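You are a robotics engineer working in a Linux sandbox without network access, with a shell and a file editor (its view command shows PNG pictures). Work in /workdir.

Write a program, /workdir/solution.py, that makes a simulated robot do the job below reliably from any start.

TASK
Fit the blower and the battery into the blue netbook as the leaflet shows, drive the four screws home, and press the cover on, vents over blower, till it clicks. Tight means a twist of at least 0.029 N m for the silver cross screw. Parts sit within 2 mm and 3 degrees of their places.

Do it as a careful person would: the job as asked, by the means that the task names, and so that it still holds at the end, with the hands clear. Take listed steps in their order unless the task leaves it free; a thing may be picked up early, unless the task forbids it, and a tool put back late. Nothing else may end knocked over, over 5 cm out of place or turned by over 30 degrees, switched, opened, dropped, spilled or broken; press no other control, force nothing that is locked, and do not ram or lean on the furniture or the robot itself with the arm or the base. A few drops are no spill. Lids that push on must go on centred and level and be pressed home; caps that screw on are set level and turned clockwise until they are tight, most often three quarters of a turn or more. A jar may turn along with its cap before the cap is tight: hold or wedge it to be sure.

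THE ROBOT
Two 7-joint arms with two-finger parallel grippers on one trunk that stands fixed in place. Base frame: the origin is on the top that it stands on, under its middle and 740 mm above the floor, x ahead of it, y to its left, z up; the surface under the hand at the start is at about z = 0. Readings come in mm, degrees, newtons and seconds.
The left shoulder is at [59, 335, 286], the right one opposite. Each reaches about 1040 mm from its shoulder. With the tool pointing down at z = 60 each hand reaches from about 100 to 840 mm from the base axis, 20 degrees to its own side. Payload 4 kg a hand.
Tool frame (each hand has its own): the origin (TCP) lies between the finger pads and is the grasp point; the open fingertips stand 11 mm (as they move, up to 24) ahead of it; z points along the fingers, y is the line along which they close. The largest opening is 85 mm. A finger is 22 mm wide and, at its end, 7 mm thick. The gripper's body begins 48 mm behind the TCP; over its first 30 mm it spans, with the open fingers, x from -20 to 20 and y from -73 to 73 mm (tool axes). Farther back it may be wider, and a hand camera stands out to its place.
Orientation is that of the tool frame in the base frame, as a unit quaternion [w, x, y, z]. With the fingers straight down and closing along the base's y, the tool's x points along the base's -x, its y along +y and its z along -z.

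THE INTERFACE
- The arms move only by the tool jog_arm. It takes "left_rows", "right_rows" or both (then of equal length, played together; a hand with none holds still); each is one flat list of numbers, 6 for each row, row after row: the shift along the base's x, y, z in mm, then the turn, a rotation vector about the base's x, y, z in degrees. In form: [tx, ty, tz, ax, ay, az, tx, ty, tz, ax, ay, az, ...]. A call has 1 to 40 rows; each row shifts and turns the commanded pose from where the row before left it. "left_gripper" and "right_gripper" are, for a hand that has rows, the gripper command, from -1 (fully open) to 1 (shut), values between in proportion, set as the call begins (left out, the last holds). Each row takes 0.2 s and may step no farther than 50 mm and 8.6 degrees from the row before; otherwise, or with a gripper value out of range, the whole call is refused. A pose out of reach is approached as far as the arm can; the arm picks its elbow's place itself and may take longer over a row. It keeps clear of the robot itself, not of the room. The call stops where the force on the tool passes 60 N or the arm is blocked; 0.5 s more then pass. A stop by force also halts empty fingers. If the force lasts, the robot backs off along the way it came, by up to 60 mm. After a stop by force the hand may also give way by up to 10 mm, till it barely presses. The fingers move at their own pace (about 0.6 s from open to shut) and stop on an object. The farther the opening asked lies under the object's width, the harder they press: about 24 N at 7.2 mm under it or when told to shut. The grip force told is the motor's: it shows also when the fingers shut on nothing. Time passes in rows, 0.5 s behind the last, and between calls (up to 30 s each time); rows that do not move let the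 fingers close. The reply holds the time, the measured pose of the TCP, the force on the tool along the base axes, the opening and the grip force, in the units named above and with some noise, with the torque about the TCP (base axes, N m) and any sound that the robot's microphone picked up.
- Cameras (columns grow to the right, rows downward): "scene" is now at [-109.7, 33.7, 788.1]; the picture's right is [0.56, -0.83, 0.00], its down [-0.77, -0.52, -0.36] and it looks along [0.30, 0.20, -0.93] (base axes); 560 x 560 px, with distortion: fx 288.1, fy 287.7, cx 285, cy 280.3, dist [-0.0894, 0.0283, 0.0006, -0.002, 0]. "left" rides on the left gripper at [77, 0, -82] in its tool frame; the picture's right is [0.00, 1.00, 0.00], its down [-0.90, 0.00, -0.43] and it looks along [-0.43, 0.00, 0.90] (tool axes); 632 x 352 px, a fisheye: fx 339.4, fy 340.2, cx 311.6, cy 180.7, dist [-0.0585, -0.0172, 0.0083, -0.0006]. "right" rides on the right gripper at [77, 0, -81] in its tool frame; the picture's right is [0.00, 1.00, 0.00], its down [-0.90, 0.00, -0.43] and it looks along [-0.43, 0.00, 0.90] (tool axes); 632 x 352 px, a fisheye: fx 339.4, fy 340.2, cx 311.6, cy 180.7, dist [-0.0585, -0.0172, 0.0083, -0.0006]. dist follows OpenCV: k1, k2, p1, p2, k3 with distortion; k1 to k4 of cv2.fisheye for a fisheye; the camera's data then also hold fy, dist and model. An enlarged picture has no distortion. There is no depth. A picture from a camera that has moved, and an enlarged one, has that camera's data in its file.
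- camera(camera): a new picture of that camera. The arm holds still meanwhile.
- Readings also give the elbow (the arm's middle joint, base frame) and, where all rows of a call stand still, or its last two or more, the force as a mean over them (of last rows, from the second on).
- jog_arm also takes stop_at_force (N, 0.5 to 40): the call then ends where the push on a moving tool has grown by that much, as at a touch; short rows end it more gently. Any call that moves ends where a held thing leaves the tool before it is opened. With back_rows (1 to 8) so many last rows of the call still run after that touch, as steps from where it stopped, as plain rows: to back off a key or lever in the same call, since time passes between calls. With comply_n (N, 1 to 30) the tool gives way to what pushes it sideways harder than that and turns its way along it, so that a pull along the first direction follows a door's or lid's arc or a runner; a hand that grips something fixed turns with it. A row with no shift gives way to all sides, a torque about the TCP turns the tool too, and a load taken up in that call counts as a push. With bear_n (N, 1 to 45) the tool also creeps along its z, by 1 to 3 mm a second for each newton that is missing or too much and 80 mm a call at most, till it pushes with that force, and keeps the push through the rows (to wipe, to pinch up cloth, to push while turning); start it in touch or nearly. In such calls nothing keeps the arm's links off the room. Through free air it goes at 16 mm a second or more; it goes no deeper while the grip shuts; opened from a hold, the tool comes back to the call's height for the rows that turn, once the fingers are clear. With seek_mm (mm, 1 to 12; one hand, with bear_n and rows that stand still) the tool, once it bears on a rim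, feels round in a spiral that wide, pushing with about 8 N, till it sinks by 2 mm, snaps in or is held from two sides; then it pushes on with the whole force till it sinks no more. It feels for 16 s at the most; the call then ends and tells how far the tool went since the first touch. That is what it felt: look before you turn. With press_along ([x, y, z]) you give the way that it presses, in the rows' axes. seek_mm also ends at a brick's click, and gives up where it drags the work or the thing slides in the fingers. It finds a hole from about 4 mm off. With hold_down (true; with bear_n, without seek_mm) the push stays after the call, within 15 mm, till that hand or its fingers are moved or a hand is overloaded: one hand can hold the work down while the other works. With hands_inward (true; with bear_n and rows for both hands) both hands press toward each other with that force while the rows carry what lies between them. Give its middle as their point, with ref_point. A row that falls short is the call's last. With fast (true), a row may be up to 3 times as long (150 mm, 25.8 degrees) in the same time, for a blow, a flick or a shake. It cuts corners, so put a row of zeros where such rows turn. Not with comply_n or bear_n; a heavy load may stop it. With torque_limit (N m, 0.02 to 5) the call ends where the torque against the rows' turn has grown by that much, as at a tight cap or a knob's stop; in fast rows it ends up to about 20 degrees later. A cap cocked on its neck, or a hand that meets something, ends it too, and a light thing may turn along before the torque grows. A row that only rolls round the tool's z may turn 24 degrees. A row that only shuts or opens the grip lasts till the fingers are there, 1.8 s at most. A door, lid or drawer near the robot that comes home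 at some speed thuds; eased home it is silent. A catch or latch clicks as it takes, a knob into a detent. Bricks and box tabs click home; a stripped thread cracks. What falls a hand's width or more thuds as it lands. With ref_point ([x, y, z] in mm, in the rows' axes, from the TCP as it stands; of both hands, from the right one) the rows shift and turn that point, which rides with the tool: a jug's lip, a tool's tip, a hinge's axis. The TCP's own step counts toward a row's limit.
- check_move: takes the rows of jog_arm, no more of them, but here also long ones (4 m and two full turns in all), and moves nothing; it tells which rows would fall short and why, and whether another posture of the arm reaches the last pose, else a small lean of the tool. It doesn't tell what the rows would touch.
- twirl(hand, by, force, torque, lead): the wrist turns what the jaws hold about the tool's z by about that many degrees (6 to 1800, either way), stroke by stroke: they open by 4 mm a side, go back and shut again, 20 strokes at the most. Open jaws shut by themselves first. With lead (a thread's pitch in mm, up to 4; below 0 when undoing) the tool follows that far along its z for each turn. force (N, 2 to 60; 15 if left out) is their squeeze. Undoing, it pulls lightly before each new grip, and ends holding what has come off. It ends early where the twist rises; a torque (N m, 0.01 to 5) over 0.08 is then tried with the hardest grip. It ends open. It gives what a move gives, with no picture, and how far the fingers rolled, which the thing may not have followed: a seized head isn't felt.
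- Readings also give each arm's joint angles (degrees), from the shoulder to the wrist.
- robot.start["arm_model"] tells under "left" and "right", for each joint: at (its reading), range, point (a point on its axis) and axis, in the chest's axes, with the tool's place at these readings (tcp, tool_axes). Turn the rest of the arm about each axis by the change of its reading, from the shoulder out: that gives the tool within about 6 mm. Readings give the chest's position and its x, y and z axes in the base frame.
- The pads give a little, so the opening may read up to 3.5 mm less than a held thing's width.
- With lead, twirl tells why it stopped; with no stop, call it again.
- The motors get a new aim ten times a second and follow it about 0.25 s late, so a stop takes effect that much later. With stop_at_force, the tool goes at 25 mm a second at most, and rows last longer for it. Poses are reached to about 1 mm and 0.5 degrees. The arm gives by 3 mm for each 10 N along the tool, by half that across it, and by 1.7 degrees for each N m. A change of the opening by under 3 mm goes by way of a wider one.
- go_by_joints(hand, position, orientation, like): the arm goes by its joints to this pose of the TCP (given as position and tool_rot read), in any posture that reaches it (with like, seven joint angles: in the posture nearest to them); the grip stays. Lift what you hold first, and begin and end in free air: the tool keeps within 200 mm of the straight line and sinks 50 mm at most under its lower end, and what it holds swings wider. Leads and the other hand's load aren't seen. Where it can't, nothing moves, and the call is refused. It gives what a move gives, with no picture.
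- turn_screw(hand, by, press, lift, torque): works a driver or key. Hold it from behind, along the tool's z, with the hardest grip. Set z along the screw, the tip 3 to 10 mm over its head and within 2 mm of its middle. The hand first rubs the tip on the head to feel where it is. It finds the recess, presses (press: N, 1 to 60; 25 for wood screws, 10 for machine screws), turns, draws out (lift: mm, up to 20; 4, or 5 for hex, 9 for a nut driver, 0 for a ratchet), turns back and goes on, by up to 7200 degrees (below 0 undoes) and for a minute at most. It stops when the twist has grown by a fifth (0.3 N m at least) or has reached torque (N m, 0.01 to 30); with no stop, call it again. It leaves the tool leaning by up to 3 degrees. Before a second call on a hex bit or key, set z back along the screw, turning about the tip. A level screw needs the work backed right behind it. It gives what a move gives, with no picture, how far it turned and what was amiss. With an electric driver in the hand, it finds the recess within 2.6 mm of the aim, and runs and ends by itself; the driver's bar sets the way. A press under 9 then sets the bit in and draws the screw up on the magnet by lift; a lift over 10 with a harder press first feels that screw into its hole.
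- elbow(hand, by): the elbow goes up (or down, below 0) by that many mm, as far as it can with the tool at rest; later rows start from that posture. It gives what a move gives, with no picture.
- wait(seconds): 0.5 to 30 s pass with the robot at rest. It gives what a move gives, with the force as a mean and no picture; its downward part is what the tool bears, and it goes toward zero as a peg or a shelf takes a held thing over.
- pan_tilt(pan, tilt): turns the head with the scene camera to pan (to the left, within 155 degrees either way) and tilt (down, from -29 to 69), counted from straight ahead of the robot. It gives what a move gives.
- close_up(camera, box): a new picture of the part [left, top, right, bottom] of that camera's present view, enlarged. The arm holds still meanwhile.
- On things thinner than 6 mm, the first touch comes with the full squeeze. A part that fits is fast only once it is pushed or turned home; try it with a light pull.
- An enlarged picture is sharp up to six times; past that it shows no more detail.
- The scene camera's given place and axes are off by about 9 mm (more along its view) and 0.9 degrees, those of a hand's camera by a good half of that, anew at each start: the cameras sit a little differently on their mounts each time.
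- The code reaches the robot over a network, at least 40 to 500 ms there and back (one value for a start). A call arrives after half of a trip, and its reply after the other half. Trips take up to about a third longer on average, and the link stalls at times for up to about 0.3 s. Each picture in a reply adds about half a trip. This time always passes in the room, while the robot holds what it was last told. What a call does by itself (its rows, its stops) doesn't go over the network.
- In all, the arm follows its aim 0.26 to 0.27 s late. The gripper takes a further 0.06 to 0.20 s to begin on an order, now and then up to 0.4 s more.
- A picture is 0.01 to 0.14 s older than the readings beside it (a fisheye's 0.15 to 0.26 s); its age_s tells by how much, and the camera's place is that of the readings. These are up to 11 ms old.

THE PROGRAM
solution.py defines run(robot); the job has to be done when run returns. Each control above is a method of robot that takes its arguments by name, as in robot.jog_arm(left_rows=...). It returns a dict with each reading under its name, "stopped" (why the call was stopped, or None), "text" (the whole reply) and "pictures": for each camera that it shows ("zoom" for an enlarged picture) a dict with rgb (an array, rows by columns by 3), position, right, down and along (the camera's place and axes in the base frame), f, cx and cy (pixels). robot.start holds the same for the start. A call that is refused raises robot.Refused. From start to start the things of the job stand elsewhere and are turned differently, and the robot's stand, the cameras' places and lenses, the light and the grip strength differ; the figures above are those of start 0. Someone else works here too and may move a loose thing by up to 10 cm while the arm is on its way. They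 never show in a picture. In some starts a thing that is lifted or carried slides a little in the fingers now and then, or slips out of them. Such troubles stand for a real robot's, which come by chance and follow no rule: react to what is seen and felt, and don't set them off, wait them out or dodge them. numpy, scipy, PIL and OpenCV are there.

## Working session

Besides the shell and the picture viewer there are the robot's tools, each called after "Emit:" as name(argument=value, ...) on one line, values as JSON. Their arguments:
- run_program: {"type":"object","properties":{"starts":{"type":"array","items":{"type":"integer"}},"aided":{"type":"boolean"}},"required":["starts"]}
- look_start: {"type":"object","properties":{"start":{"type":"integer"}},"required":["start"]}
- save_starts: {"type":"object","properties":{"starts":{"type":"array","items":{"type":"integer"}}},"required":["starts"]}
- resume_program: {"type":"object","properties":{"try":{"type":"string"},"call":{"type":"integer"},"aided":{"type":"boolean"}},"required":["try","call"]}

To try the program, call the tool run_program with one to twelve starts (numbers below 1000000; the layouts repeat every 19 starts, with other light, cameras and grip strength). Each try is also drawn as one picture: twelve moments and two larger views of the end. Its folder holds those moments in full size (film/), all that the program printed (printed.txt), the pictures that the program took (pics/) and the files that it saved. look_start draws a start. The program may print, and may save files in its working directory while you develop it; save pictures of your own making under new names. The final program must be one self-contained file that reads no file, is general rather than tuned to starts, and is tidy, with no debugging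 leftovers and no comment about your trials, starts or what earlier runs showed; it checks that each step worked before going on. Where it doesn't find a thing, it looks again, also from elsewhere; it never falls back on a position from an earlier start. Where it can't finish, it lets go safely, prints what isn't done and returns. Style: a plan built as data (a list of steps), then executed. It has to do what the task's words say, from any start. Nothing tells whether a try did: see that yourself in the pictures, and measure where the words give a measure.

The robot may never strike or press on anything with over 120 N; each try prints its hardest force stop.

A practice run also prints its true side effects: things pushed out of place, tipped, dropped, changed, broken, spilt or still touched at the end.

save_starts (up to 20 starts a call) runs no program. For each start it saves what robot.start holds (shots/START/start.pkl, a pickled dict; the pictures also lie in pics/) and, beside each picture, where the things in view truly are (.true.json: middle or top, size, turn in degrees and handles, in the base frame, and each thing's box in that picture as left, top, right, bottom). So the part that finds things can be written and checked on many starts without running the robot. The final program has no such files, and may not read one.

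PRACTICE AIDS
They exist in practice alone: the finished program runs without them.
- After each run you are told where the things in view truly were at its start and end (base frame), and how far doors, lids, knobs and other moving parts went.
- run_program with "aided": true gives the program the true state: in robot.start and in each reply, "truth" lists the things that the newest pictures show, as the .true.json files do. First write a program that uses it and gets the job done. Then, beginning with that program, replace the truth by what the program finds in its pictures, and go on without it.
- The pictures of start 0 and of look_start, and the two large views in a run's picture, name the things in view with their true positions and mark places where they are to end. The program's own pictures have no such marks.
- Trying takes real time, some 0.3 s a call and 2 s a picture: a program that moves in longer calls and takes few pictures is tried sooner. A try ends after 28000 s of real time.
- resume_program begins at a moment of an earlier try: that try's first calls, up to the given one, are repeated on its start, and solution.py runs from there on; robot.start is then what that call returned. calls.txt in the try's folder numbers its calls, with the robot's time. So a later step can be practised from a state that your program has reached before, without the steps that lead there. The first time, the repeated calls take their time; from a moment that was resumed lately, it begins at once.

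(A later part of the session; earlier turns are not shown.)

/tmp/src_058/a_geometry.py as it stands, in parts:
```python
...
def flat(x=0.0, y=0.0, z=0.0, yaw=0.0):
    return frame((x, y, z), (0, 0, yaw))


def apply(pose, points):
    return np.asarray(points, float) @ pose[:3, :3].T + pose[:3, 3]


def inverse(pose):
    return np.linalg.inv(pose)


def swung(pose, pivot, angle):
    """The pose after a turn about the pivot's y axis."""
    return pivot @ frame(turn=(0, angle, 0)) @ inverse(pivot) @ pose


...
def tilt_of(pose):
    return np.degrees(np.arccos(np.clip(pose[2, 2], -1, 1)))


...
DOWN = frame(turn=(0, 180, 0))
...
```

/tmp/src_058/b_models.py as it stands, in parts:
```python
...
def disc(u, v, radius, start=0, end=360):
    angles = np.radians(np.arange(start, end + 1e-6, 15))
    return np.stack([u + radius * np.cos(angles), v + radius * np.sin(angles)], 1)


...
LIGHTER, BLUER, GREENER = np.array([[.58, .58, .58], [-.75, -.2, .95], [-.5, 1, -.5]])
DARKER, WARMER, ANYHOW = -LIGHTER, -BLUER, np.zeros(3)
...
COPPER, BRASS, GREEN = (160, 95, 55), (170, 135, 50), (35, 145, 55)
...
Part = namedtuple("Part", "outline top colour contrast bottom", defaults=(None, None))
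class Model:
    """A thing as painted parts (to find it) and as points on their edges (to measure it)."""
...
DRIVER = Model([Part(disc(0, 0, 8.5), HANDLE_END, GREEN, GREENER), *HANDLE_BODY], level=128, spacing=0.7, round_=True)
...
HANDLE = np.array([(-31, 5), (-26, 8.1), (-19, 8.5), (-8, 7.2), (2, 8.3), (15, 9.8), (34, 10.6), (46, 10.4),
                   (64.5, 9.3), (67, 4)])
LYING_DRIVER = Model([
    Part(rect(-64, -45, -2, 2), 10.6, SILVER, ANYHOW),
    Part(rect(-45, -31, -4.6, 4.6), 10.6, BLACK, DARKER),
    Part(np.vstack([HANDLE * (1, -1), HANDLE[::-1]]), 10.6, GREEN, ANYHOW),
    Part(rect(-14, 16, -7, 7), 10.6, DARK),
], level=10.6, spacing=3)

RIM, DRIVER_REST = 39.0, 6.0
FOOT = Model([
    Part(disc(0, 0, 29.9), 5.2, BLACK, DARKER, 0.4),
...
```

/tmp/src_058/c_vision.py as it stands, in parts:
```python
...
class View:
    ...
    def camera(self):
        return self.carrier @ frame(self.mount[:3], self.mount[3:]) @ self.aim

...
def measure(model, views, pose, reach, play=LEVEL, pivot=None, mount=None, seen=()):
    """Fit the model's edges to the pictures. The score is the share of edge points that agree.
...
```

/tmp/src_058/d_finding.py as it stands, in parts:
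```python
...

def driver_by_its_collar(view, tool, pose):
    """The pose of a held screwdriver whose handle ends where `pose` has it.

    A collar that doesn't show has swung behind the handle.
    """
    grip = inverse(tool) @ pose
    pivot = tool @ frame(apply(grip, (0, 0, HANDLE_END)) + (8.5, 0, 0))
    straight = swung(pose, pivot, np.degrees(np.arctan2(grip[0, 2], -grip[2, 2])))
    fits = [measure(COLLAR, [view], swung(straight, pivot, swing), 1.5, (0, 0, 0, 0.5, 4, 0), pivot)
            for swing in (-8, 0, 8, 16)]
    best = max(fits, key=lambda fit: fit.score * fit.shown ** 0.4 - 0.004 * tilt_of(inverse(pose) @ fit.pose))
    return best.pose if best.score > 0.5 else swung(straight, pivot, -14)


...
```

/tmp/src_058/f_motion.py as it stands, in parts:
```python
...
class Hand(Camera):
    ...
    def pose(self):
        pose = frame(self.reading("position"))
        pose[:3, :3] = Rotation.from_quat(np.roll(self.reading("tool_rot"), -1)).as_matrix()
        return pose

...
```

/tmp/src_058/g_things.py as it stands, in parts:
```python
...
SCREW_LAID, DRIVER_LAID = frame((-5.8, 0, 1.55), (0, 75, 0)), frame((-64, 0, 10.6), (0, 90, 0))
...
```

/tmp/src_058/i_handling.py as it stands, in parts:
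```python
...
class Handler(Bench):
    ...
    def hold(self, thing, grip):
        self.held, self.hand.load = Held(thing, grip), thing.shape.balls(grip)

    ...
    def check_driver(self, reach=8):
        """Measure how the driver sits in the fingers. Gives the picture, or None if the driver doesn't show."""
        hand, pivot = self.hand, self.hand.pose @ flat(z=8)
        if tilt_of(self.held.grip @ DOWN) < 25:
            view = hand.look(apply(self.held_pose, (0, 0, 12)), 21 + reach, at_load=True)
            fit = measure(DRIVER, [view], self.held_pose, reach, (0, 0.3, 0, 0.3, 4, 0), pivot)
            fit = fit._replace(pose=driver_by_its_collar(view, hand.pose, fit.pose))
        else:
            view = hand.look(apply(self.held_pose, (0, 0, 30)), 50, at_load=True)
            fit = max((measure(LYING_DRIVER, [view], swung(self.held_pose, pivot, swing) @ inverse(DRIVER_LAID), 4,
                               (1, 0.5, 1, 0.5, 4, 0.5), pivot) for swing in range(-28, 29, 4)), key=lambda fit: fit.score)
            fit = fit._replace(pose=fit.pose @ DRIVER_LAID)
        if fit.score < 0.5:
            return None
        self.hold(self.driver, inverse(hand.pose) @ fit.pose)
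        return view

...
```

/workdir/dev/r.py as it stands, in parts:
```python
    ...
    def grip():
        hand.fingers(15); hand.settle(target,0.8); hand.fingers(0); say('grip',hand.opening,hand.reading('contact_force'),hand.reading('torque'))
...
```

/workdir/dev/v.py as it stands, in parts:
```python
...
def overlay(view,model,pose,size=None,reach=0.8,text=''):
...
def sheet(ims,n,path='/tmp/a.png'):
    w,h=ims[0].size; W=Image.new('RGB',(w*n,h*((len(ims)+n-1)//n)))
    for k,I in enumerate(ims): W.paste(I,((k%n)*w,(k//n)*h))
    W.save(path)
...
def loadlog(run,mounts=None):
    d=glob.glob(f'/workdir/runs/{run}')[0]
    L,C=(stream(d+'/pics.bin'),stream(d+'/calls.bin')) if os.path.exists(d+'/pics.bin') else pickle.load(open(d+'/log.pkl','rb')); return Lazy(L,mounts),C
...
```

```bash
cd /workdir; cat src/f_motion.py; cat dev/r.py; cat dev/d.py
```

```text
# ---------------------------------------------------------------- cameras and hands

class Stuck(Trouble):
    """The robot has refused a call."""


class OutOfReach(Trouble):
    """No posture of the arm does what is asked."""


class Link:
    """The robot with its newest readings."""

    def __init__(self, robot):
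        self.robot, self.now, self.heard = robot, robot.start, ""

    def call(self, control, **arguments):
        plain = {name: value.ravel().tolist() if isinstance(value, (np.ndarray, np.generic)) and np.ndim(value)
                 else value for name, value in arguments.items()}
        try:
            reply = getattr(self.robot, control)(**plain)
        except self.robot.Refused as refusal:
            raise Stuck(f"{control} was refused: {refusal}") from None
        if "left_position" in reply:
            self.now = reply
        self.heard += " ".join(line for line in reply["text"].splitlines() if "heard" in line)
        return reply


class Camera:
    """Takes enlarged pictures of chosen places and marks where the robot hides the view."""

    def __init__(self, link, name, hands):
        self.link, self.name, self.hands = link, name, hands
        self.lens, self.mount = link.robot.start["pictures"][name], np.zeros(6)
        self.carrier, self.aim = None, np.eye(4)

    def look(self, point, radius, at_load=False):
        """A picture of everything within `radius` of the point, or None if the camera doesn't face it."""
        lens, (rows, columns) = self.lens, self.lens["rgb"].shape[:2]
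        x, y, z = apply(inverse(self.carrier @ frame(self.mount[:3], self.mount[3:]) @ self.aim), point)
        bearing, width = np.arctan2(np.hypot(x, y), z), np.arctan2(radius, length(np.array([x, y, z])))
        angles = np.clip([bearing, bearing + width, bearing - width], -1.2, 1.2)
        spread = angles if lens["model"] == "fisheye" else np.tan(np.clip(angles, -1, 1))
        spread = lens["f"] * spread * (1 + lens["dist"][0] * spread ** 2 + lens["dist"][1] * spread ** 4)
        column, row = np.array([lens["cx"], lens["cy"]]) + spread[0] * unit(np.array([x, y]))
        wide = max((spread[1] - spread[2]) / 2, columns / 12)
        if not (-wide / 2 < column < columns + wide / 2 and -wide / 2 < row < rows + wide / 2):
            return None
        wide = min(wide, columns / 2 - 2)
        column, row = np.clip(column, wide, columns - 1 - wide), np.clip(row, 10, rows - 11)
        high = min(wide, row, rows - 1 - row)
        reply = self.link.call("close_up", camera=self.name,
                               box=np.round([column - wide, row - high, column + wide, row + high]).astype(int))
        view = View(reply["pictures"]["zoom"], self.carrier, self.mount)
        self.mark_robot(view, at_load)
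        return view

    def mark_robot(self, view, at_load):
        directions = unit(corners(*[(-1, 0, 1)] * 3)) * 1.12
        for block in TRUNK[:5]:
            view.hide(block.corners())
        for low, high in itertools.pairwise(np.linspace(-1, 1, 9) * TRUNK[5].half[2]):
            view.hide(apply(TRUNK[5].pose, corners((-22, 22), (-22, 22), (low, high))))
        for hand in self.hands.values():
            for centre, radius in zip(*hand.body(with_hand=hand.side != self.name)):
                view.hide(centre + (radius + 4) * directions)
            if hand.side == self.name:
                for block in hand_outline(hand.opening):
                    view.hide(apply(hand.pose, block))
            if len(hand.load) and not at_load:
                view.hide(apply(hand.pose, np.vstack([ball[:3] + 1.4 * ball[3] * directions for ball in hand.load])))


class Head(Camera):
    def face(self, pan, tilt):
        self.link.call("pan_tilt", pan=pan, tilt=tilt)
        picture = self.link.call("camera", camera="scene")["pictures"]["scene"]
        self.carrier = frame(picture["position"])
        self.carrier[:3, :3] = axes_of(picture)


Stance = namedtuple("Stance", "pose posture score")
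SWIVELS = (0, -25, 25, -50, 50)
UNFIT, NO_LOAD = -1000.0, np.zeros((0, 4))
DETOURS = np.array([[15, 0, 0, 0, 0, 0, 0], [0, 10, 0, -20, 0, 10, 0], [0, 0, 20, 0, 0, 0, 0], [0, 0, 0, 0, 0, 0, 50]])


class Hand(Camera):
    """An arm, its gripper and its camera.

    `room` maps names to the boxes that it must keep clear of; `dead_ends` are postures that it could not get to.
    """

    def __init__(self, link, side, hands, room):
        super().__init__(link, side, hands)
        self.side, self.room, self.calibrated = side, room, False
        self.linkage = Linkage(link.now["arm_model"][side], np.array(link.now["chest position"]))
        self.eye = frame(apply(inverse(self.pose), self.lens["position"]))
        self.aim[:3, :3] = self.pose[:3, :3].T @ axes_of(self.lens)
        self.load, self.still, self.trail, self.dead_ends = NO_LOAD, False, [], []

    def reading(self, name):
        return np.array(self.link.now[f"{self.side}_{name}"], float)

    @property
    def pose(self):
        pose = frame(self.reading("position"))
        pose[:3, :3] = Rotation.from_quat(np.roll(self.reading("tool_rot"), -1)).as_matrix()
        return pose

    @property
    def posture(self):
        return self.reading("joint angles")

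    @property
    def opening(self):
        return float(self.reading("opening"))

    def look(self, point, radius, at_load=False):
        if not self.still:
            self.command("wait", seconds=0.5)
        self.carrier, self.still = self.pose @ self.eye, True
        return super().look(point, radius, at_load)

    def body(self, with_hand=True, parked=False):
        (centres,), radii = self.linkage.balls([*PARKED, 0] if parked else self.posture, hand_balls(self.opening))
        post, post_radii = self.linkage.post()
        count = len(radii) if with_hand else 10
        return np.vstack([post, centres[:count]]), np.r_[post_radii, radii[:count]]

    # -- planning

    def clearance(self, postures, opening, load=NO_LOAD, touching=(), alone=False):
        """The least gap to anything in each posture.

        The fingers' ends and the load may meet `touching`. If `alone`, the other arm counts as parked.
        """
        own = hand_balls(opening)
        centres, radii = self.linkage.balls(postures, np.vstack([own, load]))
        rest = np.r_[:10, 10 + FINGER_BALLS:10 + len(own)]
        gaps = [ball_gaps(centres[:, 7:], radii[7:], *self.linkage.post()),
                ball_gaps(centres[:, 10:], radii[10:], centres[:, None, :3], radii[:3])]
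        gaps += [ball_gaps(centres, radii, *hand.body(parked=alone)) - 20
                 for hand in self.hands.values() if hand is not self]
        for name, blocks in self.room.items():
            tested = rest if name in touching else slice(None)
            gaps += [(block.distance(centres[:, tested]) - radii[tested]).min(1) for block in blocks]
        return np.min(gaps, 0)

    def stances(self, poses, opening, load=NO_LOAD, touching=(), rise=0.0, stroke=0, spindle=DOWN, near=None):
        """For each pose, the best posture and how good it is, there and `rise` higher.

        The tool must be able to turn clockwise by `stroke` about `spindle`, which is a pose in its own axes.
        The elbow swings to either side in such strokes.
        """
        poses = np.reshape(poses, (-1, 4, 4))
        best = [Stance(pose, None, UNFIT) for pose in poses]
        trials = [(lift, 0, 0) for lift in {0.0, rise}]
        trials += [(0, roll, swing) for roll in np.linspace(0, stroke, 5) for swing in (0, 40, -40) if stroke]
        for swivel in SWIVELS[:1] if stroke else SWIVELS:
            postures, spare = self.linkage.solve(poses, swivel)
            spare[behind_trunk(self.linkage.forward(postures)[0])] = 0
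            alive = np.flatnonzero([room > 2 and stance.score < 30 for room, stance in zip(spare, best)])
            gap = np.full(len(poses), 25.0)
            for lift, roll, swing in trials:
                if len(alive):
                    turned = flat(z=lift) @ poses[alive] @ spindle @ flat(yaw=-roll) @ inverse(spindle)
                    tried, room = self.linkage.solve(turned, swivel + swing)
                    if not swing:
                        wrapped = np.abs(postures[alive, 6] + roll * self.linkage.signs[6] - tried[:, 6]) > 120
                        spare[alive] = np.minimum(spare[alive], room - 4 * bool(stroke) - 99 * wrapped)
                    gap[alive] = np.minimum(gap[alive], self.clearance(tried, opening, load, touching, True))
                    alive = alive[(spare[alive] > 2) & (gap[alive] > -3)]
            way = np.abs(postures - (self.posture if near is None else near)).max(1)
            scores = gap + 2 * np.minimum(gap - 6, 0) + np.minimum(spare, 12) - 0.08 * abs(swivel) - 0.02 * way
            scores -= 25 * sum(np.abs(postures - end)[:, :6].max(1) < 25 for end in self.dead_ends)
            for i in alive:
                if scores[i] > best[i].score:
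                    best[i] = Stance(poses[i], postures[i], scores[i])
        return best

    def stance(self, poses, opening, costs=0.0, **demands):
        """The best of these poses after their costs."""
        options = self.stances(poses, opening, **demands)
        scores = np.array([option.score for option in options]) - costs
        return options[scores.argmax()]._replace(score=scores.max())

    def route(self, start, goal):
        """Postures that lead from `start` to `goal` clear of everything, as low as that can be done, or None."""
        rng = np.random.default_rng(0)
        ends = self.linkage.forward([start, goal])[2][:, :3, 3]
        end_gaps = self.clearance([start, goal], self.opening, self.load)

        def margin(path):
            """By how much the path keeps the gap that is wanted: 20 mm, less near an end that has less."""
            steps = np.vstack([np.linspace(a, b, int(np.abs(b - a).max() / 1.5) + 2) for a, b in itertools.pairwise(path)])
            ways = length(self.linkage.forward(steps)[2][:, None, :3, 3] - ends)
            wanted = np.minimum((end_gaps - 2 + 0.15 * ways).min(1), 20)
            gaps = self.clearance(steps, self.opening, self.load)
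            return (gaps - wanted).min(), (gaps - np.minimum(wanted, 4)).min()

        def paths():
            """Ways over the top at rising heights, with detours once the straight ones are 100 mm higher."""
            heights = (0, 25, 50, 85, 130, 180, 250, 350, 450)
            tops = {height: [self.linkage.raised(end, ends[:, 2].min() + height) for end in (start, goal)] for height in heights}
            tries = [(height + 100 * (count > 0) + 6 * count, height, count) for height in heights for count in range(25)]
            for _, height, count in sorted(tries):
                up, down = tops[height]
                yield [start, up, *[(up + down) / 2 + rng.normal(size=4) @ DETOURS] * (count > 0), down, goal]

        best, most = None, -np.inf
        for path in filter(self.linkage.allows, paths()):
            spare, safety = margin(path)
            if spare >= 0:
                return path
            if spare > most and safety > -4:
                best, most = path, spare
        return best

    # -- moving

    def command(self, control, **arguments):
        self.still = False
        reply = self.link.call(control, **arguments)
        if len(self.load) and ("left the tool" in reply["text"] or self.opening < 2.5):
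            self.load = NO_LOAD
            raise Trouble("the held thing slipped out of the fingers")
        return reply

    def go(self, pose, posture):
        return self.command("go_by_joints", hand=self.side, position=pose[:3, 3], like=np.array(posture, float),
                            orientation=np.roll(Rotation.from_matrix(pose[:3, :3]).as_quat(), 1))

    def hop(self, pose, posture, halvings=4):
        """Go by the joints. If the robot sees no way, go in two halves, or a short way along a straight line.

        An arm that meets something goes back to where it set out.
        """
        outset = self.pose, self.posture
        try:
            reply = self.go(pose, posture)
            if "left the tool" in (reply["stopped"] or ""):
                reply = self.go(pose, posture)
        except Stuck:
            if np.abs(posture - self.posture).max() < 15 and length((pose - self.pose)[:3, 3]) < 70:
                return self.glide(pose)
            if not halvings:
                raise
            half = (posture + self.posture) / 2
            self.hop(self.linkage.forward(half)[2][0], half, halvings - 1)
            return self.hop(pose, posture, halvings - 1)
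        if reply["stopped"] and length(self.pose[:3, 3] - pose[:3, 3]) > 3:
            self.go(*outset)
            raise Trouble(f"the {self.side} arm was stopped: {reply['stopped']}")

    def glide(self, pose):
        way = np.r_[(pose - self.pose)[:3, 3], turn_of(pose @ inverse(self.pose))]
        count = min(40, int(max(length(way[:3]) / 8, length(way[3:]) / 4)) + 1)
        self.jog([way / count] * count)
        if length(self.pose[:3, 3] - pose[:3, 3]) > 6:
            raise Trouble(f"the {self.side} arm can't get to {np.round(pose[:3, 3])}")

    def follow(self, path):
        for a, b in itertools.pairwise(path):
            if np.abs(b - a).max() > 0.01:
                for posture in np.linspace(a, b, int(np.abs(b - a)[:6].max() / 45) + 2)[1:]:
                    yield posture

    def travel(self, stance):
        """Go to the stance. If there is no way from here, go back the way the arm came, and on from there."""
        for back in range(len(self.trail) + 1):
            retreat = [self.posture, *self.trail[::-1][:back]]
            path = self.route(retreat[-1], stance.posture)
            if path:
                break
        else:
            self.dead_ends.append(stance.posture)
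            raise OutOfReach(f"the {self.side} arm has no free way")
        self.trail = (self.trail[:len(self.trail) - back] + path)[-10:]
        *between, last = [*self.follow(retreat + path)] or [stance.posture]
        try:
            for posture in between:
                self.hop(self.linkage.forward(posture)[2][0], posture)
            self.hop(stance.pose, last)
        except Stuck:
            self.dead_ends.append(stance.posture)
            raise

    def nudge(self, pose):
        """A short and straight move that leaves the elbow where it is."""
        (posture,), _ = self.linkage.solve(pose, self.posture[2])
        self.hop(pose, posture)

    def approach(self, stance, rise):
        """Go to the place `rise` above the stance."""
        above = flat(z=rise) @ stance.pose
        self.travel(Stance(above, self.linkage.solve(above, stance.posture[2])[0][0], stance.score))

    def settle(self, pose, within=0.6):
        """Move to a pose close by, and aim off by a part of what is missed till it is reached."""
        aim = pose
        for tries in range(3):
            miss = (pose - self.pose)[:3, 3]
            if length(miss * (1, 1, 0.6)) < within and length(turn_of(inverse(pose) @ self.pose)) < within:
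                return
            aim = flat(*np.clip(miss, -1, 1) / 2) @ aim if tries else pose
            self.nudge(aim)

    def jog(self, rows, **options):
        return self.command("jog_arm", **{self.side + "_rows": np.array(rows, float)}, **options)

    def roll(self, angle, pose, first=(), **options):
        """After the `first` rows, turn the tool about the z axis of `pose`, which rides with it."""
        count = int(np.ceil(abs(angle) / 8.5))
        return self.jog([*first] + [[0, 0, 0, *(angle / count * pose[:3, 2])]] * count,
                        ref_point=(pose - self.pose)[:3, 3], **options)

    def lift(self, height):
        self.nudge(flat(z=height) @ self.pose)

    def touch(self, depth, force, step=1.0):
        """Go down by `depth` at most, till something is met. True if it was."""
        count = min(40, int(np.ceil(depth / step)))
        return bool(self.jog([[0, 0, -depth / count, 0, 0, 0]] * count, stop_at_force=force)["stopped"])

    def fingers(self, opening):
        if opening > 0:
            self.load = NO_LOAD
        self.jog([0] * 6, **{self.side + "_gripper": float(np.clip(1 - opening / 42.6, -1, 1))})

    def face(self, point, distance, slant=0, yaws=range(0, 360, 15), roll=None):
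        """Bring the camera `distance` from the point, `slant` degrees from straight above it, with a free view.

        It looks past what the hand holds. `roll` is an angle wished for the last joint.
        """
        line = apply(self.eye @ frame(turn=(0, -10, 0)), corners((0,), (0,), range(60, 260, 10)))
        aside = 22 * any(length(line - ball[:3]).min() < ball[3] + 8 for ball in self.load)
        poses, costs = [], []
        for farther, ahead, off, yaw in itertools.product((0, 50, 120), (10, 25)[:2 - bool(len(self.load))],
                                                          (0, -10, 12, 25), yaws):
            pose = flat(*point, yaw) @ DOWN @ frame(turn=(0, -slant - off, 0)) @ flat(z=-distance - farther)
            poses.append(pose @ frame(turn=(aside, ahead, 0)) @ inverse(self.eye))
            costs.append(0.1 * farther + 0.8 * abs(off))
        poses, costs = np.array(poses), np.array(costs)
        rays = np.linspace(point, (poses @ self.eye)[:, :3, 3], 16)[2:]
        blocks = [block for blocks in self.room.values() for block in blocks if block.distance(point) > 4]
        blocked = np.min([block.distance(rays) for block in blocks], (0, 1)) < 5
        costs += 25 * blocked
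        if roll is not None:
            costs += 0.25 * np.abs(self.linkage.solve(poses, 0)[0][:, 6] - roll)
        for most in (5, 15, np.inf):
            tried = np.flatnonzero(costs <= costs.min() + most)
            stance = self.stance(poses[tried], self.opening, costs[tried], load=self.load)
            if stance.score > 28 - costs.min() - most:
                break
        if stance.posture is None:
            raise OutOfReach(f"the {self.side} hand can't get a view of {np.round(point[:2])}")
        self.travel(stance)

    @property
    def parked(self):
        return np.abs(self.posture[:6] - PARKED).max() < 12

    def park(self):
        if not self.parked:
            posture = np.r_[PARKED, self.posture[6]]
            self.travel(Stance(self.linkage.forward(posture)[2][0], posture, 0))

def _exp(f):
    index=0
    f.locate(f.netbook)
    pose=f.hole(index,SCREW_SET)
    target=f.poke(pose@np.array(holds_all_round(6,0,7)),f.battery,25,opening=15); hand=f.hand
    def tr():
        hand.look(apply(pose,(0,0,12)),20); return [(t['name'][:6],t['centre'],t['yaw'],t.get('tilt')) for t in TRUTH[0] if 'netbook' in t['name'] and 'cover' not in t['name'] or 'silver' in t['name'] and length(np.array(t['centre'][:2])-pose[:2,3])<20]
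    say(tr())
    def pull(force,n=6):
        z=hand.pose[2,3]; r=hand.jog([[0,0,1.0,0,0,0]]*n,stop_at_force=force)
        say('pull',force,round(hand.pose[2,3]-z,1),hand.opening,r[hand.side+'_contact_force'],r[hand.side+'_torque'],(r['stopped'] or '')[:20],tr())
        return not r['stopped']
    def grip():
        hand.fingers(15); hand.settle(target,0.8); hand.fingers(0); say('grip',hand.opening,hand.reading('contact_force'),hand.reading('torque'))
    def roll(a,**o):
        r=hand.roll(a,pose,**o); say('roll',a,o,r['stopped'],r[hand.side+'_contact_force'],r[hand.side+'_torque'],tr())
    def twirl(**o):
        r=hand.command('twirl',hand=hand.side,**o); say('twirl',o,r['stopped'],r.get('turned'),hand.opening,r['text'].splitlines()[-1][:200],tr()); return 'come off' in (r['stopped'] or '')
    hand.touch(20,4,step=3)
    trials=[lambda:pull(3) , lambda:pull(6,8), lambda:(roll(45,torque_limit=0.2),pull(3))[1], lambda:(roll(-45,torque_limit=0.1),roll(90,torque_limit=0.2),pull(3))[2],
            lambda:(hand.jog([[0,0,0.4,0,0,8]]*10,stop_at_force=5),say(hand.reading('contact_force'),hand.reading('torque')),pull(3))[2],
            lambda:twirl(by=-120,lead=-0.5,force=50,torque=0.3), lambda:twirl(by=-120,lead=-2,force=30), lambda:twirl(by=120,lead=0.5,force=30) or twirl(by=-240,lead=-0.7,force=30)]
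    for k,t in enumerate(trials):
        grip(); say('TRIAL',k)
        if t():
            say('CAME OFF',k); hand.lift(8); say(tr(),hand.opening)
            if hand.opening>4:
                hand.settle(flat(z=3)@target,0.6); hand.touch(6,2,step=0.6); say('set again',show(hand.pose),show(target))
    hand.fingers(15); hand.lift(25); say(tr())
    raise Halt()
_mp=make_plan; _run2=run
def make_plan(f):
    plan=_mp(f); return [Step('exp',lambda:False,lambda:_exp(f),1)] if RESUME else plan
def run(robot):
    global RESUME
    if robot.start.get('t',0)>5: RESUME=('056_start127',12)
    _run2(robot)
_mp=make_plan
def make_plan(f):
    plan=_mp(f); seed=int(abs(f.link.now['right_position'][0]*10+f.link.now['left_position'][1]*10)); rng=np.random.default_rng(seed)
    driver=seed%10<4
    def drop():
        if driver:
            f.take_driver(int(rng.integers(4)))
            if rng.random()<0.75:
                goal=flat(*f.foot.pose[:2,3],DRIVER_REST); f.carry(goal); f.check_driver(); a=rng.uniform(0,360); t=rng.uniform(4,14); h=rng.uniform(18,30)
                f.hold_at(flat(z=h+4)@goal); tip=f.held_pose[:3,3]
                f.hand.settle(flat(*tip)@flat(yaw=a)@frame(turn=(0,t,0))@flat(yaw=-a)@flat(*-tip)@f.hand.pose); say('COCK',round(a),round(t),round(h))
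                f.hand.fingers(85); say('DROP',show(f.held_pose)); raise Trouble('test drop')
            k=rng.uniform(0.1,1.1)
            spot=flat(*(f.foot.pose[:2,3]*(1-k)+k*f.hole(int(rng.integers(4)),0)[:2,3]),20)
        else:
            screw=min(f.screws,key=lambda s:apart(s.pose,f.hole(1,0))); f.pick(screw,f.hole(1,SCREW_SET))
            if rng.random()<0.25: uv=np.array(HOLES[rng.integers(1,4)])+rng.normal(size=2)*4; z=6
            else: uv=rng.uniform((-125,-86),(125,-80)); z=rng.uniform(2,12)
            spot=flat(*apply(f.netbook.pose,(*uv,0))[:2],z)
            say('DROP AT',np.round(uv),round(z))
        f.carry(spot); f.hand.fingers(f.hand.opening+9); say('DROP',show(f.held_pose))
        raise Trouble('test drop')
    k=next(i for i,s in enumerate(plan) if ('blower' if driver else 'hole 2') in s.words)
    def late():
        if f.link.now['t']>1550: raise Halt()
        return True
    def act():
        n=len(STATES); TAG[0]=str(n); _pk.dump(snapshot(f),_STATES); _STATES.flush(); STATES[n]=None; say('STEP',n,'drop test')
        try: drop()
        except Trouble as e: say('TROUBLE',repr(e)); raise
    return [Step('late',late,None,1)]+plan[:k]+[Step('drop test',lambda:False,act,99)]+plan[k:]
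_cl=Link.call
def _cl2(self,control,**a):
    if self.now['t']>1650: raise Halt()
    return _cl(self,control,**a)
Link.call=_cl2
```

```bash
cd /workdir; python3 - <<'E'
import re
p='src/b_models.py'; s=open(p).read()
s=s.replace('''RIM, DRIVER_REST = 39.0, 6.0
''','''
def driver_seen_from(eye):
    """The lying screwdriver with the outline that its round body has for an eye at this place in its own axes."""
    level, eye = LYING_DRIVER.level, np.maximum(eye, (-np.inf, -np.inf, 40))

    def cast(profile):
        rings = np.vstack([np.c_[np.full(25, u), disc(0, level, radius)] for u, radius in profile])
        shadow = eye + (rings - eye) * (eye[2] - level) / (eye[2] - rings[:, 2:])
        return cv2.convexHull(np.float32(shadow[:, :2]))[:, 0].astype(float)

    pieces = ((((-64, 0.7), (-61, 1.9), (-45, 2)), ANYHOW), (((-45, 3), (-41.7, 5.1), (-31, 5.1)), DARKER),
              (HANDLE[:3], GREENER), (HANDLE[2:4], ANYHOW), (HANDLE[3:7], ANYHOW))
    return Model([Part(cast(profile), level + 0.1 * layer, GREEN, contrast, level + 0.1 * (layer - 1))
                  for layer, (profile, contrast) in enumerate(pieces)], level, spacing=1)


RIM, DRIVER_REST = 39.0, 6.0
''')
open(p,'w').write(s)
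p='src/d_finding.py'; s=open(p).read()
s=s.replace('''def driver_by_its_collar(view, tool, pose):
''','''def driver_from_the_side(view, pivot, pose):
    """The best fit of a screwdriver that is held aslant at about this pose, and may have swung about the pivot."""
    fits = []
    for swing in range(-24, 25, 6):
        laid = swung(pose, pivot, swing) @ inverse(DRIVER_LAID)
        model = driver_seen_from(apply(inverse(laid), view.camera[:3, 3]))
        fits += [measure(model, [view], laid @ flat(slide), 3, (3, 0.5, 3, 0.5, 4, 0.5), pivot) for slide in (-5, 0, 5)]
    best = max(fits, key=lambda fit: fit.score)
    return best._replace(pose=best.pose @ DRIVER_LAID)


def driver_by_its_collar(view, tool, pose):
''')
open(p,'w').write(s)
p='src/i_handling.py'; s=open(p).read()
old=s[s.index("            fit = max((measure(LYING_DRIVER, [view], swung("):s.index("        if fit.score < 0.5:\n            return None\n        self.hold(self.driver")]
s=s.replace(old,"            fit = driver_from_the_side(view, pivot, self.held_pose)\n")
open(p,'w').write(s)
E
cat > dev/t11.py <<'E'
from v import *
V,C=loadlog('058_start149')
ims=[]
for i,d in enumerate(V.L):
    if 'check_driver' not in d['tag'] or i<195 or i>215: continue
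    v=V[i]; tool=d['tool']; grip=d['held'][1]; held=tool@grip; pivot=tool@flat(z=8)
    print(i,d['tag'],np.round(grip[:3,3],1),round(tilt_of(grip@DOWN),1),round(tilt_of(held),1),round(tilt_of(tool@DOWN),1))
    for dz in (0,-13,-26):
        out=[]
        for sw in (-16,-8,0,8,16):
            p=swung(flat(z=dz)@held,pivot,sw)
            f=measure(DRIVER,[v],p,8,(0,0.3,0,0.3,4,0),pivot); q=driver_by_its_collar(v,tool,f.pose)
            out.append((round(f.score,2),np.round(apply(inverse(tool),f.pose[:3,3])[0],1),np.round(apply(inverse(tool),q[:3,3])[0],1)))
        print('   ',dz,[tuple(map(float,o)) for o in out])
    ims.append(overlay(v,DRIVER,held,350,text=str(i)))
sheet(ims[:8],4)
E
cd dev; time python3 t11.py; grep -n "p19[5-9]\|p20[0-9]" ../runs/058_start149/trace.txt | cut -c1-220 | head -70
```

```text
195 32:look<check_driver<aim_at_screw [  1.6   0.1 106.2] 0.3 0.2 0.5
    0 [(0.3, -19.2, 5.0), (0.91, 1.6, 1.6), (0.91, 1.6, 1.6), (0.91, 1.6, 1.6), (0.0, 28.6, 14.9)]
    -13 [(0.3, -27.9, -26.9), (0.74, -7.8, -4.1), (0.74, -7.8, -4.1), (0.0, 17.0, 10.7), (0.0, 32.1, 12.9)]
    -26 [(0.54, -15.9, -9.5), (0.54, -15.8, -9.5), (0.0, 1.5, 10.1), (0.0, 18.7, 4.4), (0.0, 35.6, 16.4)]
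203 35:look<check_driver<stow_driver [  1.1   0.  105.4] 0.6 0.1 0.7
    0 [(0.38, -30.9, -27.9), (0.55, -2.1, -4.7), (0.55, -2.1, -4.7), (0.15, 12.8, -1.4), (0.15, 12.8, -1.4)]
    -13 [(0.38, -39.3, -34.7), (0.74, -12.0, -10.4), (0.74, -12.0, -10.4), (0.15, 1.9, -8.0), (0.02, 35.6, 34.3)]
    -26 [(0.91, -20.2, -16.1), (0.91, -20.2, -16.1), (0.17, -6.8, -14.1), (0.0, 18.5, 3.7), (0.0, 33.8, 25.0)]
205 35:look<check_driver<stow_driver [ -4.7   1.1 104.7] 5.4 0.2 5.2
    0 [(0.3, -32.9, -27.5), (0.57, -4.4, -4.9), (0.57, -4.4, -4.9), (0.57, -4.4, -4.9), (0.0, 22.2, 5.8)]
    -13 [(0.3, -41.3, -4.2), (0.78, -13.8, -10.6), (0.76, -13.8, -10.6), (0.0, 9.6, -1.7), (0.0, 24.7, 8.3)]
    -26 [(0.3, -48.9, -41.4), (0.89, -21.6, -16.3), (0.07, -16.9, -19.3), (0.0, 10.3, -1.0), (0.0, 27.2, 16.4)]
207 35:look<check_driver<stow_driver [ -4.9   1.5 104.5] 6.2 0.1 6.0
    0 [(0.29, -33.4, 0.3), (0.45, -4.8, -4.7), (0.43, -4.8, -4.5), (0.43, -4.8, -4.5), (0.0, 21.9, 24.5)]
    -13 [(0.32, -41.6, -34.5), (0.7, -13.9, -10.4), (0.7, -13.9, -10.5), (0.0, 9.1, 12.2), (0.0, 24.2, 8.3)]
    -26 [(0.31, -49.1, -41.3), (0.89, -21.6, -16.0), (0.89, -21.6, -16.0), (0.0, 9.7, -1.2), (0.0, 26.6, 16.3)]
209 36:look<check_driver<stow_driver [ -4.9   1.5 104.5] 6.2 0.3 6.2
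    0 [(0.3, -33.9, 0.0), (0.55, -5.1, -4.9), (0.55, -5.1, -4.9), (0.55, -5.1, -4.9), (0.0, 21.9, 5.9)]
    -13 [(0.28, -42.0, -34.7), (0.74, -14.3, -10.6), (0.74, -14.3, -10.6), (0.0, 9.1, 12.1), (0.0, 24.2, 8.3)]
    -26 [(0.3, -49.8, -41.7), (0.89, -22.0, -16.2), (0.89, -22.0, -16.2), (0.0, 9.7, -1.2), (0.0, 26.6, 10.6)]
211 36:look<check_driver<stow_driver [ -4.9   0.9 104.6] 5.9 0.1 5.8
    0 [(0.29, -33.2, -27.5), (0.55, -5.1, -5.1), (0.55, -5.0, -5.2), (0.55, -5.0, -5.2), (0.0, 21.9, 5.8)]
    -13 [(0.29, -41.6, -4.6), (0.76, -14.3, -10.9), (0.76, -14.3, -10.9), (0.0, 9.2, 11.8), (0.0, 24.3, 8.2)]
    -26 [(0.3, -49.3, -41.5), (0.89, -22.0, -16.4), (0.89, -22.0, -16.4), (0.0, 9.8, -1.3), (0.0, 26.7, 16.2)]
213 36:look<check_driver<stow_driver [ -5.2   1.  104.5] 6.2 0.2 6.1
    0 [(0.29, -33.0, -27.3), (0.55, -4.8, -4.9), (0.55, -4.7, -4.9), (0.55, -4.7, -4.9), (0.04, 31.8, 12.0)]
    -13 [(0.29, -41.4, -4.4), (0.76, -14.0, -10.6), (0.76, -14.0, -10.5), (0.02, 19.3, 4.9), (0.05, 20.0, 5.4)]
    -26 [(0.31, -49.1, -41.3), (0.87, -21.8, -16.2), (0.87, -21.8, -16.2), (0.02, 10.4, -0.8), (0.02, 11.0, -0.3)]
215 37:look<check_driver<stow_driver [ -4.9   1.2 104.5] 6.3 0.2 6.2
    0 [(0.29, -33.7, -27.6), (0.45, -5.9, -5.0), (0.43, -5.8, -5.1), (0.43, -5.8, -5.1), (0.11, 27.9, 20.9)]
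    -13 [(0.31, -42.0, -4.9), (0.72, -14.8, -11.0), (0.72, -14.8, -11.0), (0.07, 16.6, 3.2), (0.07, 16.7, 3.3)]
    -26 [(0.31, -49.7, -41.7), (0.85, -22.4, -16.7), (0.85, -22.4, -16.7), (0.14, 7.7, 2.3), (0.0, 26.6, 15.2)]
1001:[1113 p195 t2089]   measure DRIVER [p194] -> Fit([193.2, 245.6, 38.5, -0.1, 0.9] 0.91 0.55)
1002:[1113 p195 t2089]   measure COLLAR [p194] -> Fit([194.6, 239.0, 40.5, 0.0, 9.3] 0.79 0.38)
1003:[1113 p195 t2089]   measure COLLAR [p194] -> Fit([193.3, 245.6, 38.5, -0.1, 0.9] 0.90 0.58)
1004:[1113 p195 t2089]   measure COLLAR [p194] -> Fit([192.6, 248.3, 38.1, -0.1, 4.7] 0.37 0.65)
1005:[1113 p195 t2089]   measure COLLAR [p194] -> Fit([190.4, 258.4, 38.0, 0.6, 19.3] 0.25 0.68)
1006:[1113 p195 t2089]   hold screwdriver [1.6, 0.1, 106.2, 103.4, 179.7] -> None
1007:[1113 p195 t2089]   screw_heads -> [Head([194.8, 245.3, 10.8] 0.86 0.53)]
1008:[1115 p195 t2095]   jog {'bear_n': 6, 'torque_limit': 0.07, 'comply_n': 2} [195.1, 244.6, 19.6, -104.5, 0.7] j3,7 [6.0, -74.0] open 21.3 [0.1, 0.0, 0.6] [0.03, 0.04, 0.04] stopped in row 17 (right hand): the torque 
1009:[1122 p196 t2104]   measure DRIVER [p195] -> Fit([195.0, 245.4, 38.4, -0.1, 0.2] 0.91 0.57)
1010:[1122 p196 t2104]   measure COLLAR [p195] -> Fit([196.5, 238.8, 40.4, 0.1, 9.9] 0.76 0.38)
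1011:[1122 p196 t2104]   measure COLLAR [p195] -> Fit([194.9, 245.3, 38.4, -0.1, 0.2] 0.92 0.58)
1012:[1122 p196 t2104]   measure COLLAR [p195] -> Fit([194.9, 245.3, 38.4, -0.1, 0.2] 0.92 0.58)
1013:[1122 p196 t2104]   measure COLLAR [p195] -> Fit([192.7, 256.6, 37.6, 0.3, 16.4] 0.23 0.68)
1014:[1122 p196 t2104]   hold screwdriver [1.6, 0.2, 106.2, 103.4, 179.7] -> None
1015:[1122 p196 t2104]   screw_heads -> [Head([195.0, 245.5, 10.6] 0.84 0.61)]
1016:[1124 p196 t2107]   jog {'bear_n': 6, 'torque_limit': 0.07, 'comply_n': 2} [195.3, 244.8, 19.4, -20.2, 0.6] j3,7 [-14.0, -0.0] open 21.3 [0.7, 0.3, 1.1] [-0.01, 0.05, -0.03] stopped in row 7 (right hand): the torque
1017:[1128 p196 t2112] STEP 33 put the screwdriver back | screws [] {0: 22.6, 1: 22.7, 2: 22.7, 3: 22.4}
1018:[1131 p197 t2116]   search FOOT [p196] -> Fit([347.1, 36.6, 0.0, -0.6, 0.0] 0.92 1.00)
1019:[1132 p197 t2120]    !! go_by_joints stopped (right hand): the held thing left the tool; the commanded pose is now the measured one
1020:[1132 p197 t2120] TROUBLE Trouble('the held thing slipped out of the fingers') at command < _cmded < go < hop < travel < approach < carry < stow_driver
1021:[1132 p197 t2120] STEP 34 raise the hand clear and empty it | screws [] {0: 22.6, 1: 22.7, 2: 22.7, 3: 22.4}
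1022:[1135 p198 t2124]   search FOOT [p197] -> Fit([346.6, 36.8, 0.0, 1.0, 0.0] 0.76 1.00)
1023:[1138 p199 t2127]   standing_driver -> [-4.9, 1.0, 17.3, -11.9, 13.0]
1024:[1138 p199 t2127] STEP 35 pick up the fallen screwdriver | screws [] {0: 22.6, 1: 22.7, 2: 22.7, 3: 22.4}
1025:[1141 p200 t2134]   search FOOT [p199] -> Fit([347.0, 36.8, 0.0, -2.5, 0.0] 0.82 1.00)
1026:[1141 p200 t2134]   best_grasp screwdriver -> Grasp(right [-0.0, 0.0, 106.0, -0.0, 0.0] [43.0, 39.0, 0.0, 89.0, -12.0, 60.0, 132.0] 13)
1027:[1141 p200 t2134]   best_grasp screwdriver -> Grasp(right [-0.0, 0.0, 106.0, -0.0, 0.0] [43.0, 39.0, 0.0, 89.0, -12.0, 60.0, 132.0] 11)
1028:[1144 p201 t2136]   search FOOT [p200] -> Fit([347.0, 36.8, 0.0, -2.5, 0.0] 0.82 1.00)
1029:[1144 p201 t2136]   best_grasp screwdriver -> Grasp(right [0.0, -0.0, 106.0, -0.0, 0.0] [43.0, 39.0, 0.0, 89.0, -12.0, 60.0, 132.0] 11)
1030:[1145 p201 t2138]   jog {'right_gripper': 0.17370892018779338} [328.4, 40.8, 161.0, 165.1, 174.9] j3,7 [-1.0, 117.0] open 34.8 [-0.8, 0.0, 0.1] [0.02, 0.01, -0.01] 
1031:[1150 p202 t2143]   fit_lying FOOT [p200 p201] -> Fit([346.9, 36.8, 0.0, -4.6, 0.0] 0.85 1.00)
1032:[1150 p202 t2143]   measure FOOT [p201] -> Fit([346.9, 36.8, 0.0, -4.6, 0.0] 0.83 1.00)
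1033:[1152 p202 t2148]   lower_fingers screwdriver [365.3, 32.9, 120.6, 168.1, 167.0] -> True
1034:[1153 p202 t2149]   jog {'right_gripper': 1.0} [365.2, 33.0, 120.4, 168.2, 167.2] j3,7 [-3.0, 130.0] open 21.8 [0.2, -0.3, 0.6] [-0.04, 0.01, -0.01] 
1035:[1154 p202 t2150]   jog {'right_gripper': 0.17370892018779338} [365.2, 32.9, 120.3, 168.2, 167.2] j3,7 [-3.0, 130.0] open 35.9 [0.1, -0.9, -0.1] [-0.01, 0.01, -0.02] 
1036:[1156 p202 t2153]   jog {'right_gripper': 1.0} [364.9, 32.9, 120.1, 163.1, 167.3] j3,7 [-4.0, 124.0] open 22.2 [0.2, 1.2, 0.5] [0.0, 0.01, 0.05] 
1037:[1157 p202 t2154]   jog {'right_gripper': 0.17370892018779338} [364.9, 32.9, 120.0, 163.1, 167.3] j3,7 [-4.0, 124.0] open 35.1 [-0.1, -0.2, -0.3] [-0.02, 0.0, -0.01] 
1038:[1159 p202 t2156]   jog {'right_gripper': 1.0} [365.1, 32.4, 120.0, 172.3, 167.6] j3,7 [-7.0, 132.0] open 21.5 [-0.4, -0.7, 0.7] [-0.02, 0.01, 0.02] 
1039:[1159 p202 t2156]   hold screwdriver [1.1, 0.0, 105.4, -175.9, 179.4] -> None
1040:[1160 p202 t2157]   take screwdriver -> True
1041:[1163 p203 t2160]   search FOOT [p202] -> Fit([346.4, 36.8, 0.0, 1.0, 0.0] 0.92 1.00)
1042:[1166 p204 t2164]   measure DRIVER [p203] -> Fit([350.1, 36.6, 64.1, 0.1, 2.0] 0.55 0.58)
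1043:[1166 p204 t2164]   measure COLLAR [p203] -> Fit([352.5, 38.2, 64.9, -0.2, 6.0] 0.69 0.53)
1044:[1166 p204 t2164]   measure COLLAR [p203] -> Fit([351.5, 37.3, 64.5, 0.0, 4.1] 0.40 0.57)
1045:[1166 p204 t2164]   measure COLLAR [p203] -> Fit([344.7, 36.3, 63.1, 0.0, 5.8] 0.16 0.70)
1046:[1166 p204 t2164]   measure COLLAR [p203] -> Fit([344.6, 36.3, 63.1, 0.0, 5.9] 0.16 0.70)
1047:[1166 p204 t2164]   hold screwdriver [-4.7, 1.1, 104.7, -175.7, 174.6] -> None
1048:[1168 p204 t2167]   feel [346.4, 36.8, 6.0, 0.0, 0.0] 42 -> 39.52
1049:[1169 p204 t2173]   jog {'bear_n': 5, 'press_along': [0, 0, -1], 'seek_mm': 4} [349.8, 36.7, 32.5, 0.0, 0.4] j3,7 [-1.0, 135.0] open 21.1 [-0.3, 0.0, 0.5] [-0.03, 0.01, 0.02] stopped in row 5 (right hand): it sank a
1050:[1170 p204 t2190]   jog {'bear_n': 5, 'press_along': [0, 0, -1], 'seek_mm': 2} [349.7, 37.4, 32.4, -1.2, 0.9] j3,7 [-4.0, 132.0] open 21.1 [-1.6, -2.1, 7.3] [-0.21, -0.05, -0.07] 
1051:[1171 p204 t2192]   jog {'bear_n': 5, 'press_along': [0, 0, -1], 'comply_n': 1} [349.6, 37.7, 32.4, -0.2, 0.4] j3,7 [-4.0, 132.0] open 21.1 [0.2, -0.9, 2.6] [-0.09, -0.1, 0.01] 
1052:[1175 p205 t2196]   search FOOT [p204] -> Fit([341.9, 37.1, 0.0, 0.4, 0.0] 0.94 1.00)
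1053:[1178 p206 t2199]   measure DRIVER [p205] -> Fit([341.9, 36.3, 64.1, 0.0, 0.2] 0.57 0.57)
1054:[1178 p206 t2199]   measure COLLAR [p205] -> Fit([342.4, 36.7, 64.2, -0.0, 1.0] 0.73 0.52)
1055:[1178 p206 t2199]   measure COLLAR [p205] -> Fit([342.4, 36.7, 64.2, 0.0, 0.9] 0.73 0.52)
1056:[1178 p206 t2199]   measure COLLAR [p205] -> Fit([333.2, 36.0, 63.2, -0.4, 12.0] 0.29 0.70)
1057:[1178 p206 t2199]   measure COLLAR [p205] -> Fit([327.5, 35.0, 63.7, -1.1, 20.1] 0.05 0.70)
1058:[1178 p206 t2199]   hold screwdriver [-4.9, 1.5, 104.5, -175.6, 173.8] -> None
1059:[1180 p206 t2202]   feel [341.9, 37.1, 6.0, 0.0, 0.0] 42 -> 39.53
1060:[1181 p206 t2208]   jog {'bear_n': 5, 'press_along': [0, 0, -1], 'seek_mm': 4} [344.4, 37.6, 32.5, 0.0, 0.6] j3,7 [-2.0, 134.0] open 21.1 [-0.5, 0.4, 0.7] [-0.01, 0.02, 0.02] stopped in row 5 (right hand): it sank a
1061:[1182 p206 t2226]   jog {'bear_n': 5, 'press_along': [0, 0, -1], 'seek_mm': 2} [343.9, 38.6, 32.7, -0.6, 0.7] j3,7 [-6.0, 132.0] open 21.1 [0.5, -0.9, 4.3] [-0.13, -0.02, 0.01] 
1062:[1183 p206 t2227]   jog {'bear_n': 5, 'press_along': [0, 0, -1], 'comply_n': 1} [343.9, 38.9, 32.6, -0.2, 0.6] j3,7 [-6.0, 132.0] open 21.1 [1.2, -1.1, 4.5] [-0.13, -0.08, -0.01] 
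1063:[1187 p207 t2231]   search FOOT [p206] -> Fit([336.7, 39.6, 0.0, -0.9, 0.0] 0.94 1.00)
1064:[1190 p208 t2235]   measure DRIVER [p207] -> Fit([337.3, 39.6, 64.4, 0.0, 0.1] 0.43 0.58)
1065:[1190 p208 t2235]   measure COLLAR [p207] -> Fit([337.0, 38.8, 64.4, 0.1, 1.1] 0.71 0.53)
1066:[1190 p208 t2235]   measure COLLAR [p207] -> Fit([337.0, 38.8, 64.4, 0.1, 1.1] 0.73 0.53)
1067:[1190 p208 t2235]   measure COLLAR [p207] -> Fit([328.3, 39.1, 63.5, -0.6, 12.4] 0.32 0.69)
1068:[1190 p208 t2235]   measure COLLAR [p207] -> Fit([321.1, 38.2, 64.2, -1.4, 22.5] 0.10 0.71)
1069:[1192 p208 t2238]   feel [336.7, 39.6, 6.0, 0.0, 0.0] 42 -> 39.43
1070:[1193 p208 t2244]   jog {'bear_n': 5, 'press_along': [0, 0, -1], 'seek_mm': 4} [338.7, 40.2, 32.7, 0.1, 0.5] j3,7 [-2.0, 133.0] open 21.1 [-0.5, 0.2, 1.0] [-0.05, -0.03, 0.02] stopped in row 5 (right hand): it sank 
real	0m14.773s
user	0m14.809s
sys	0m0.120s
```

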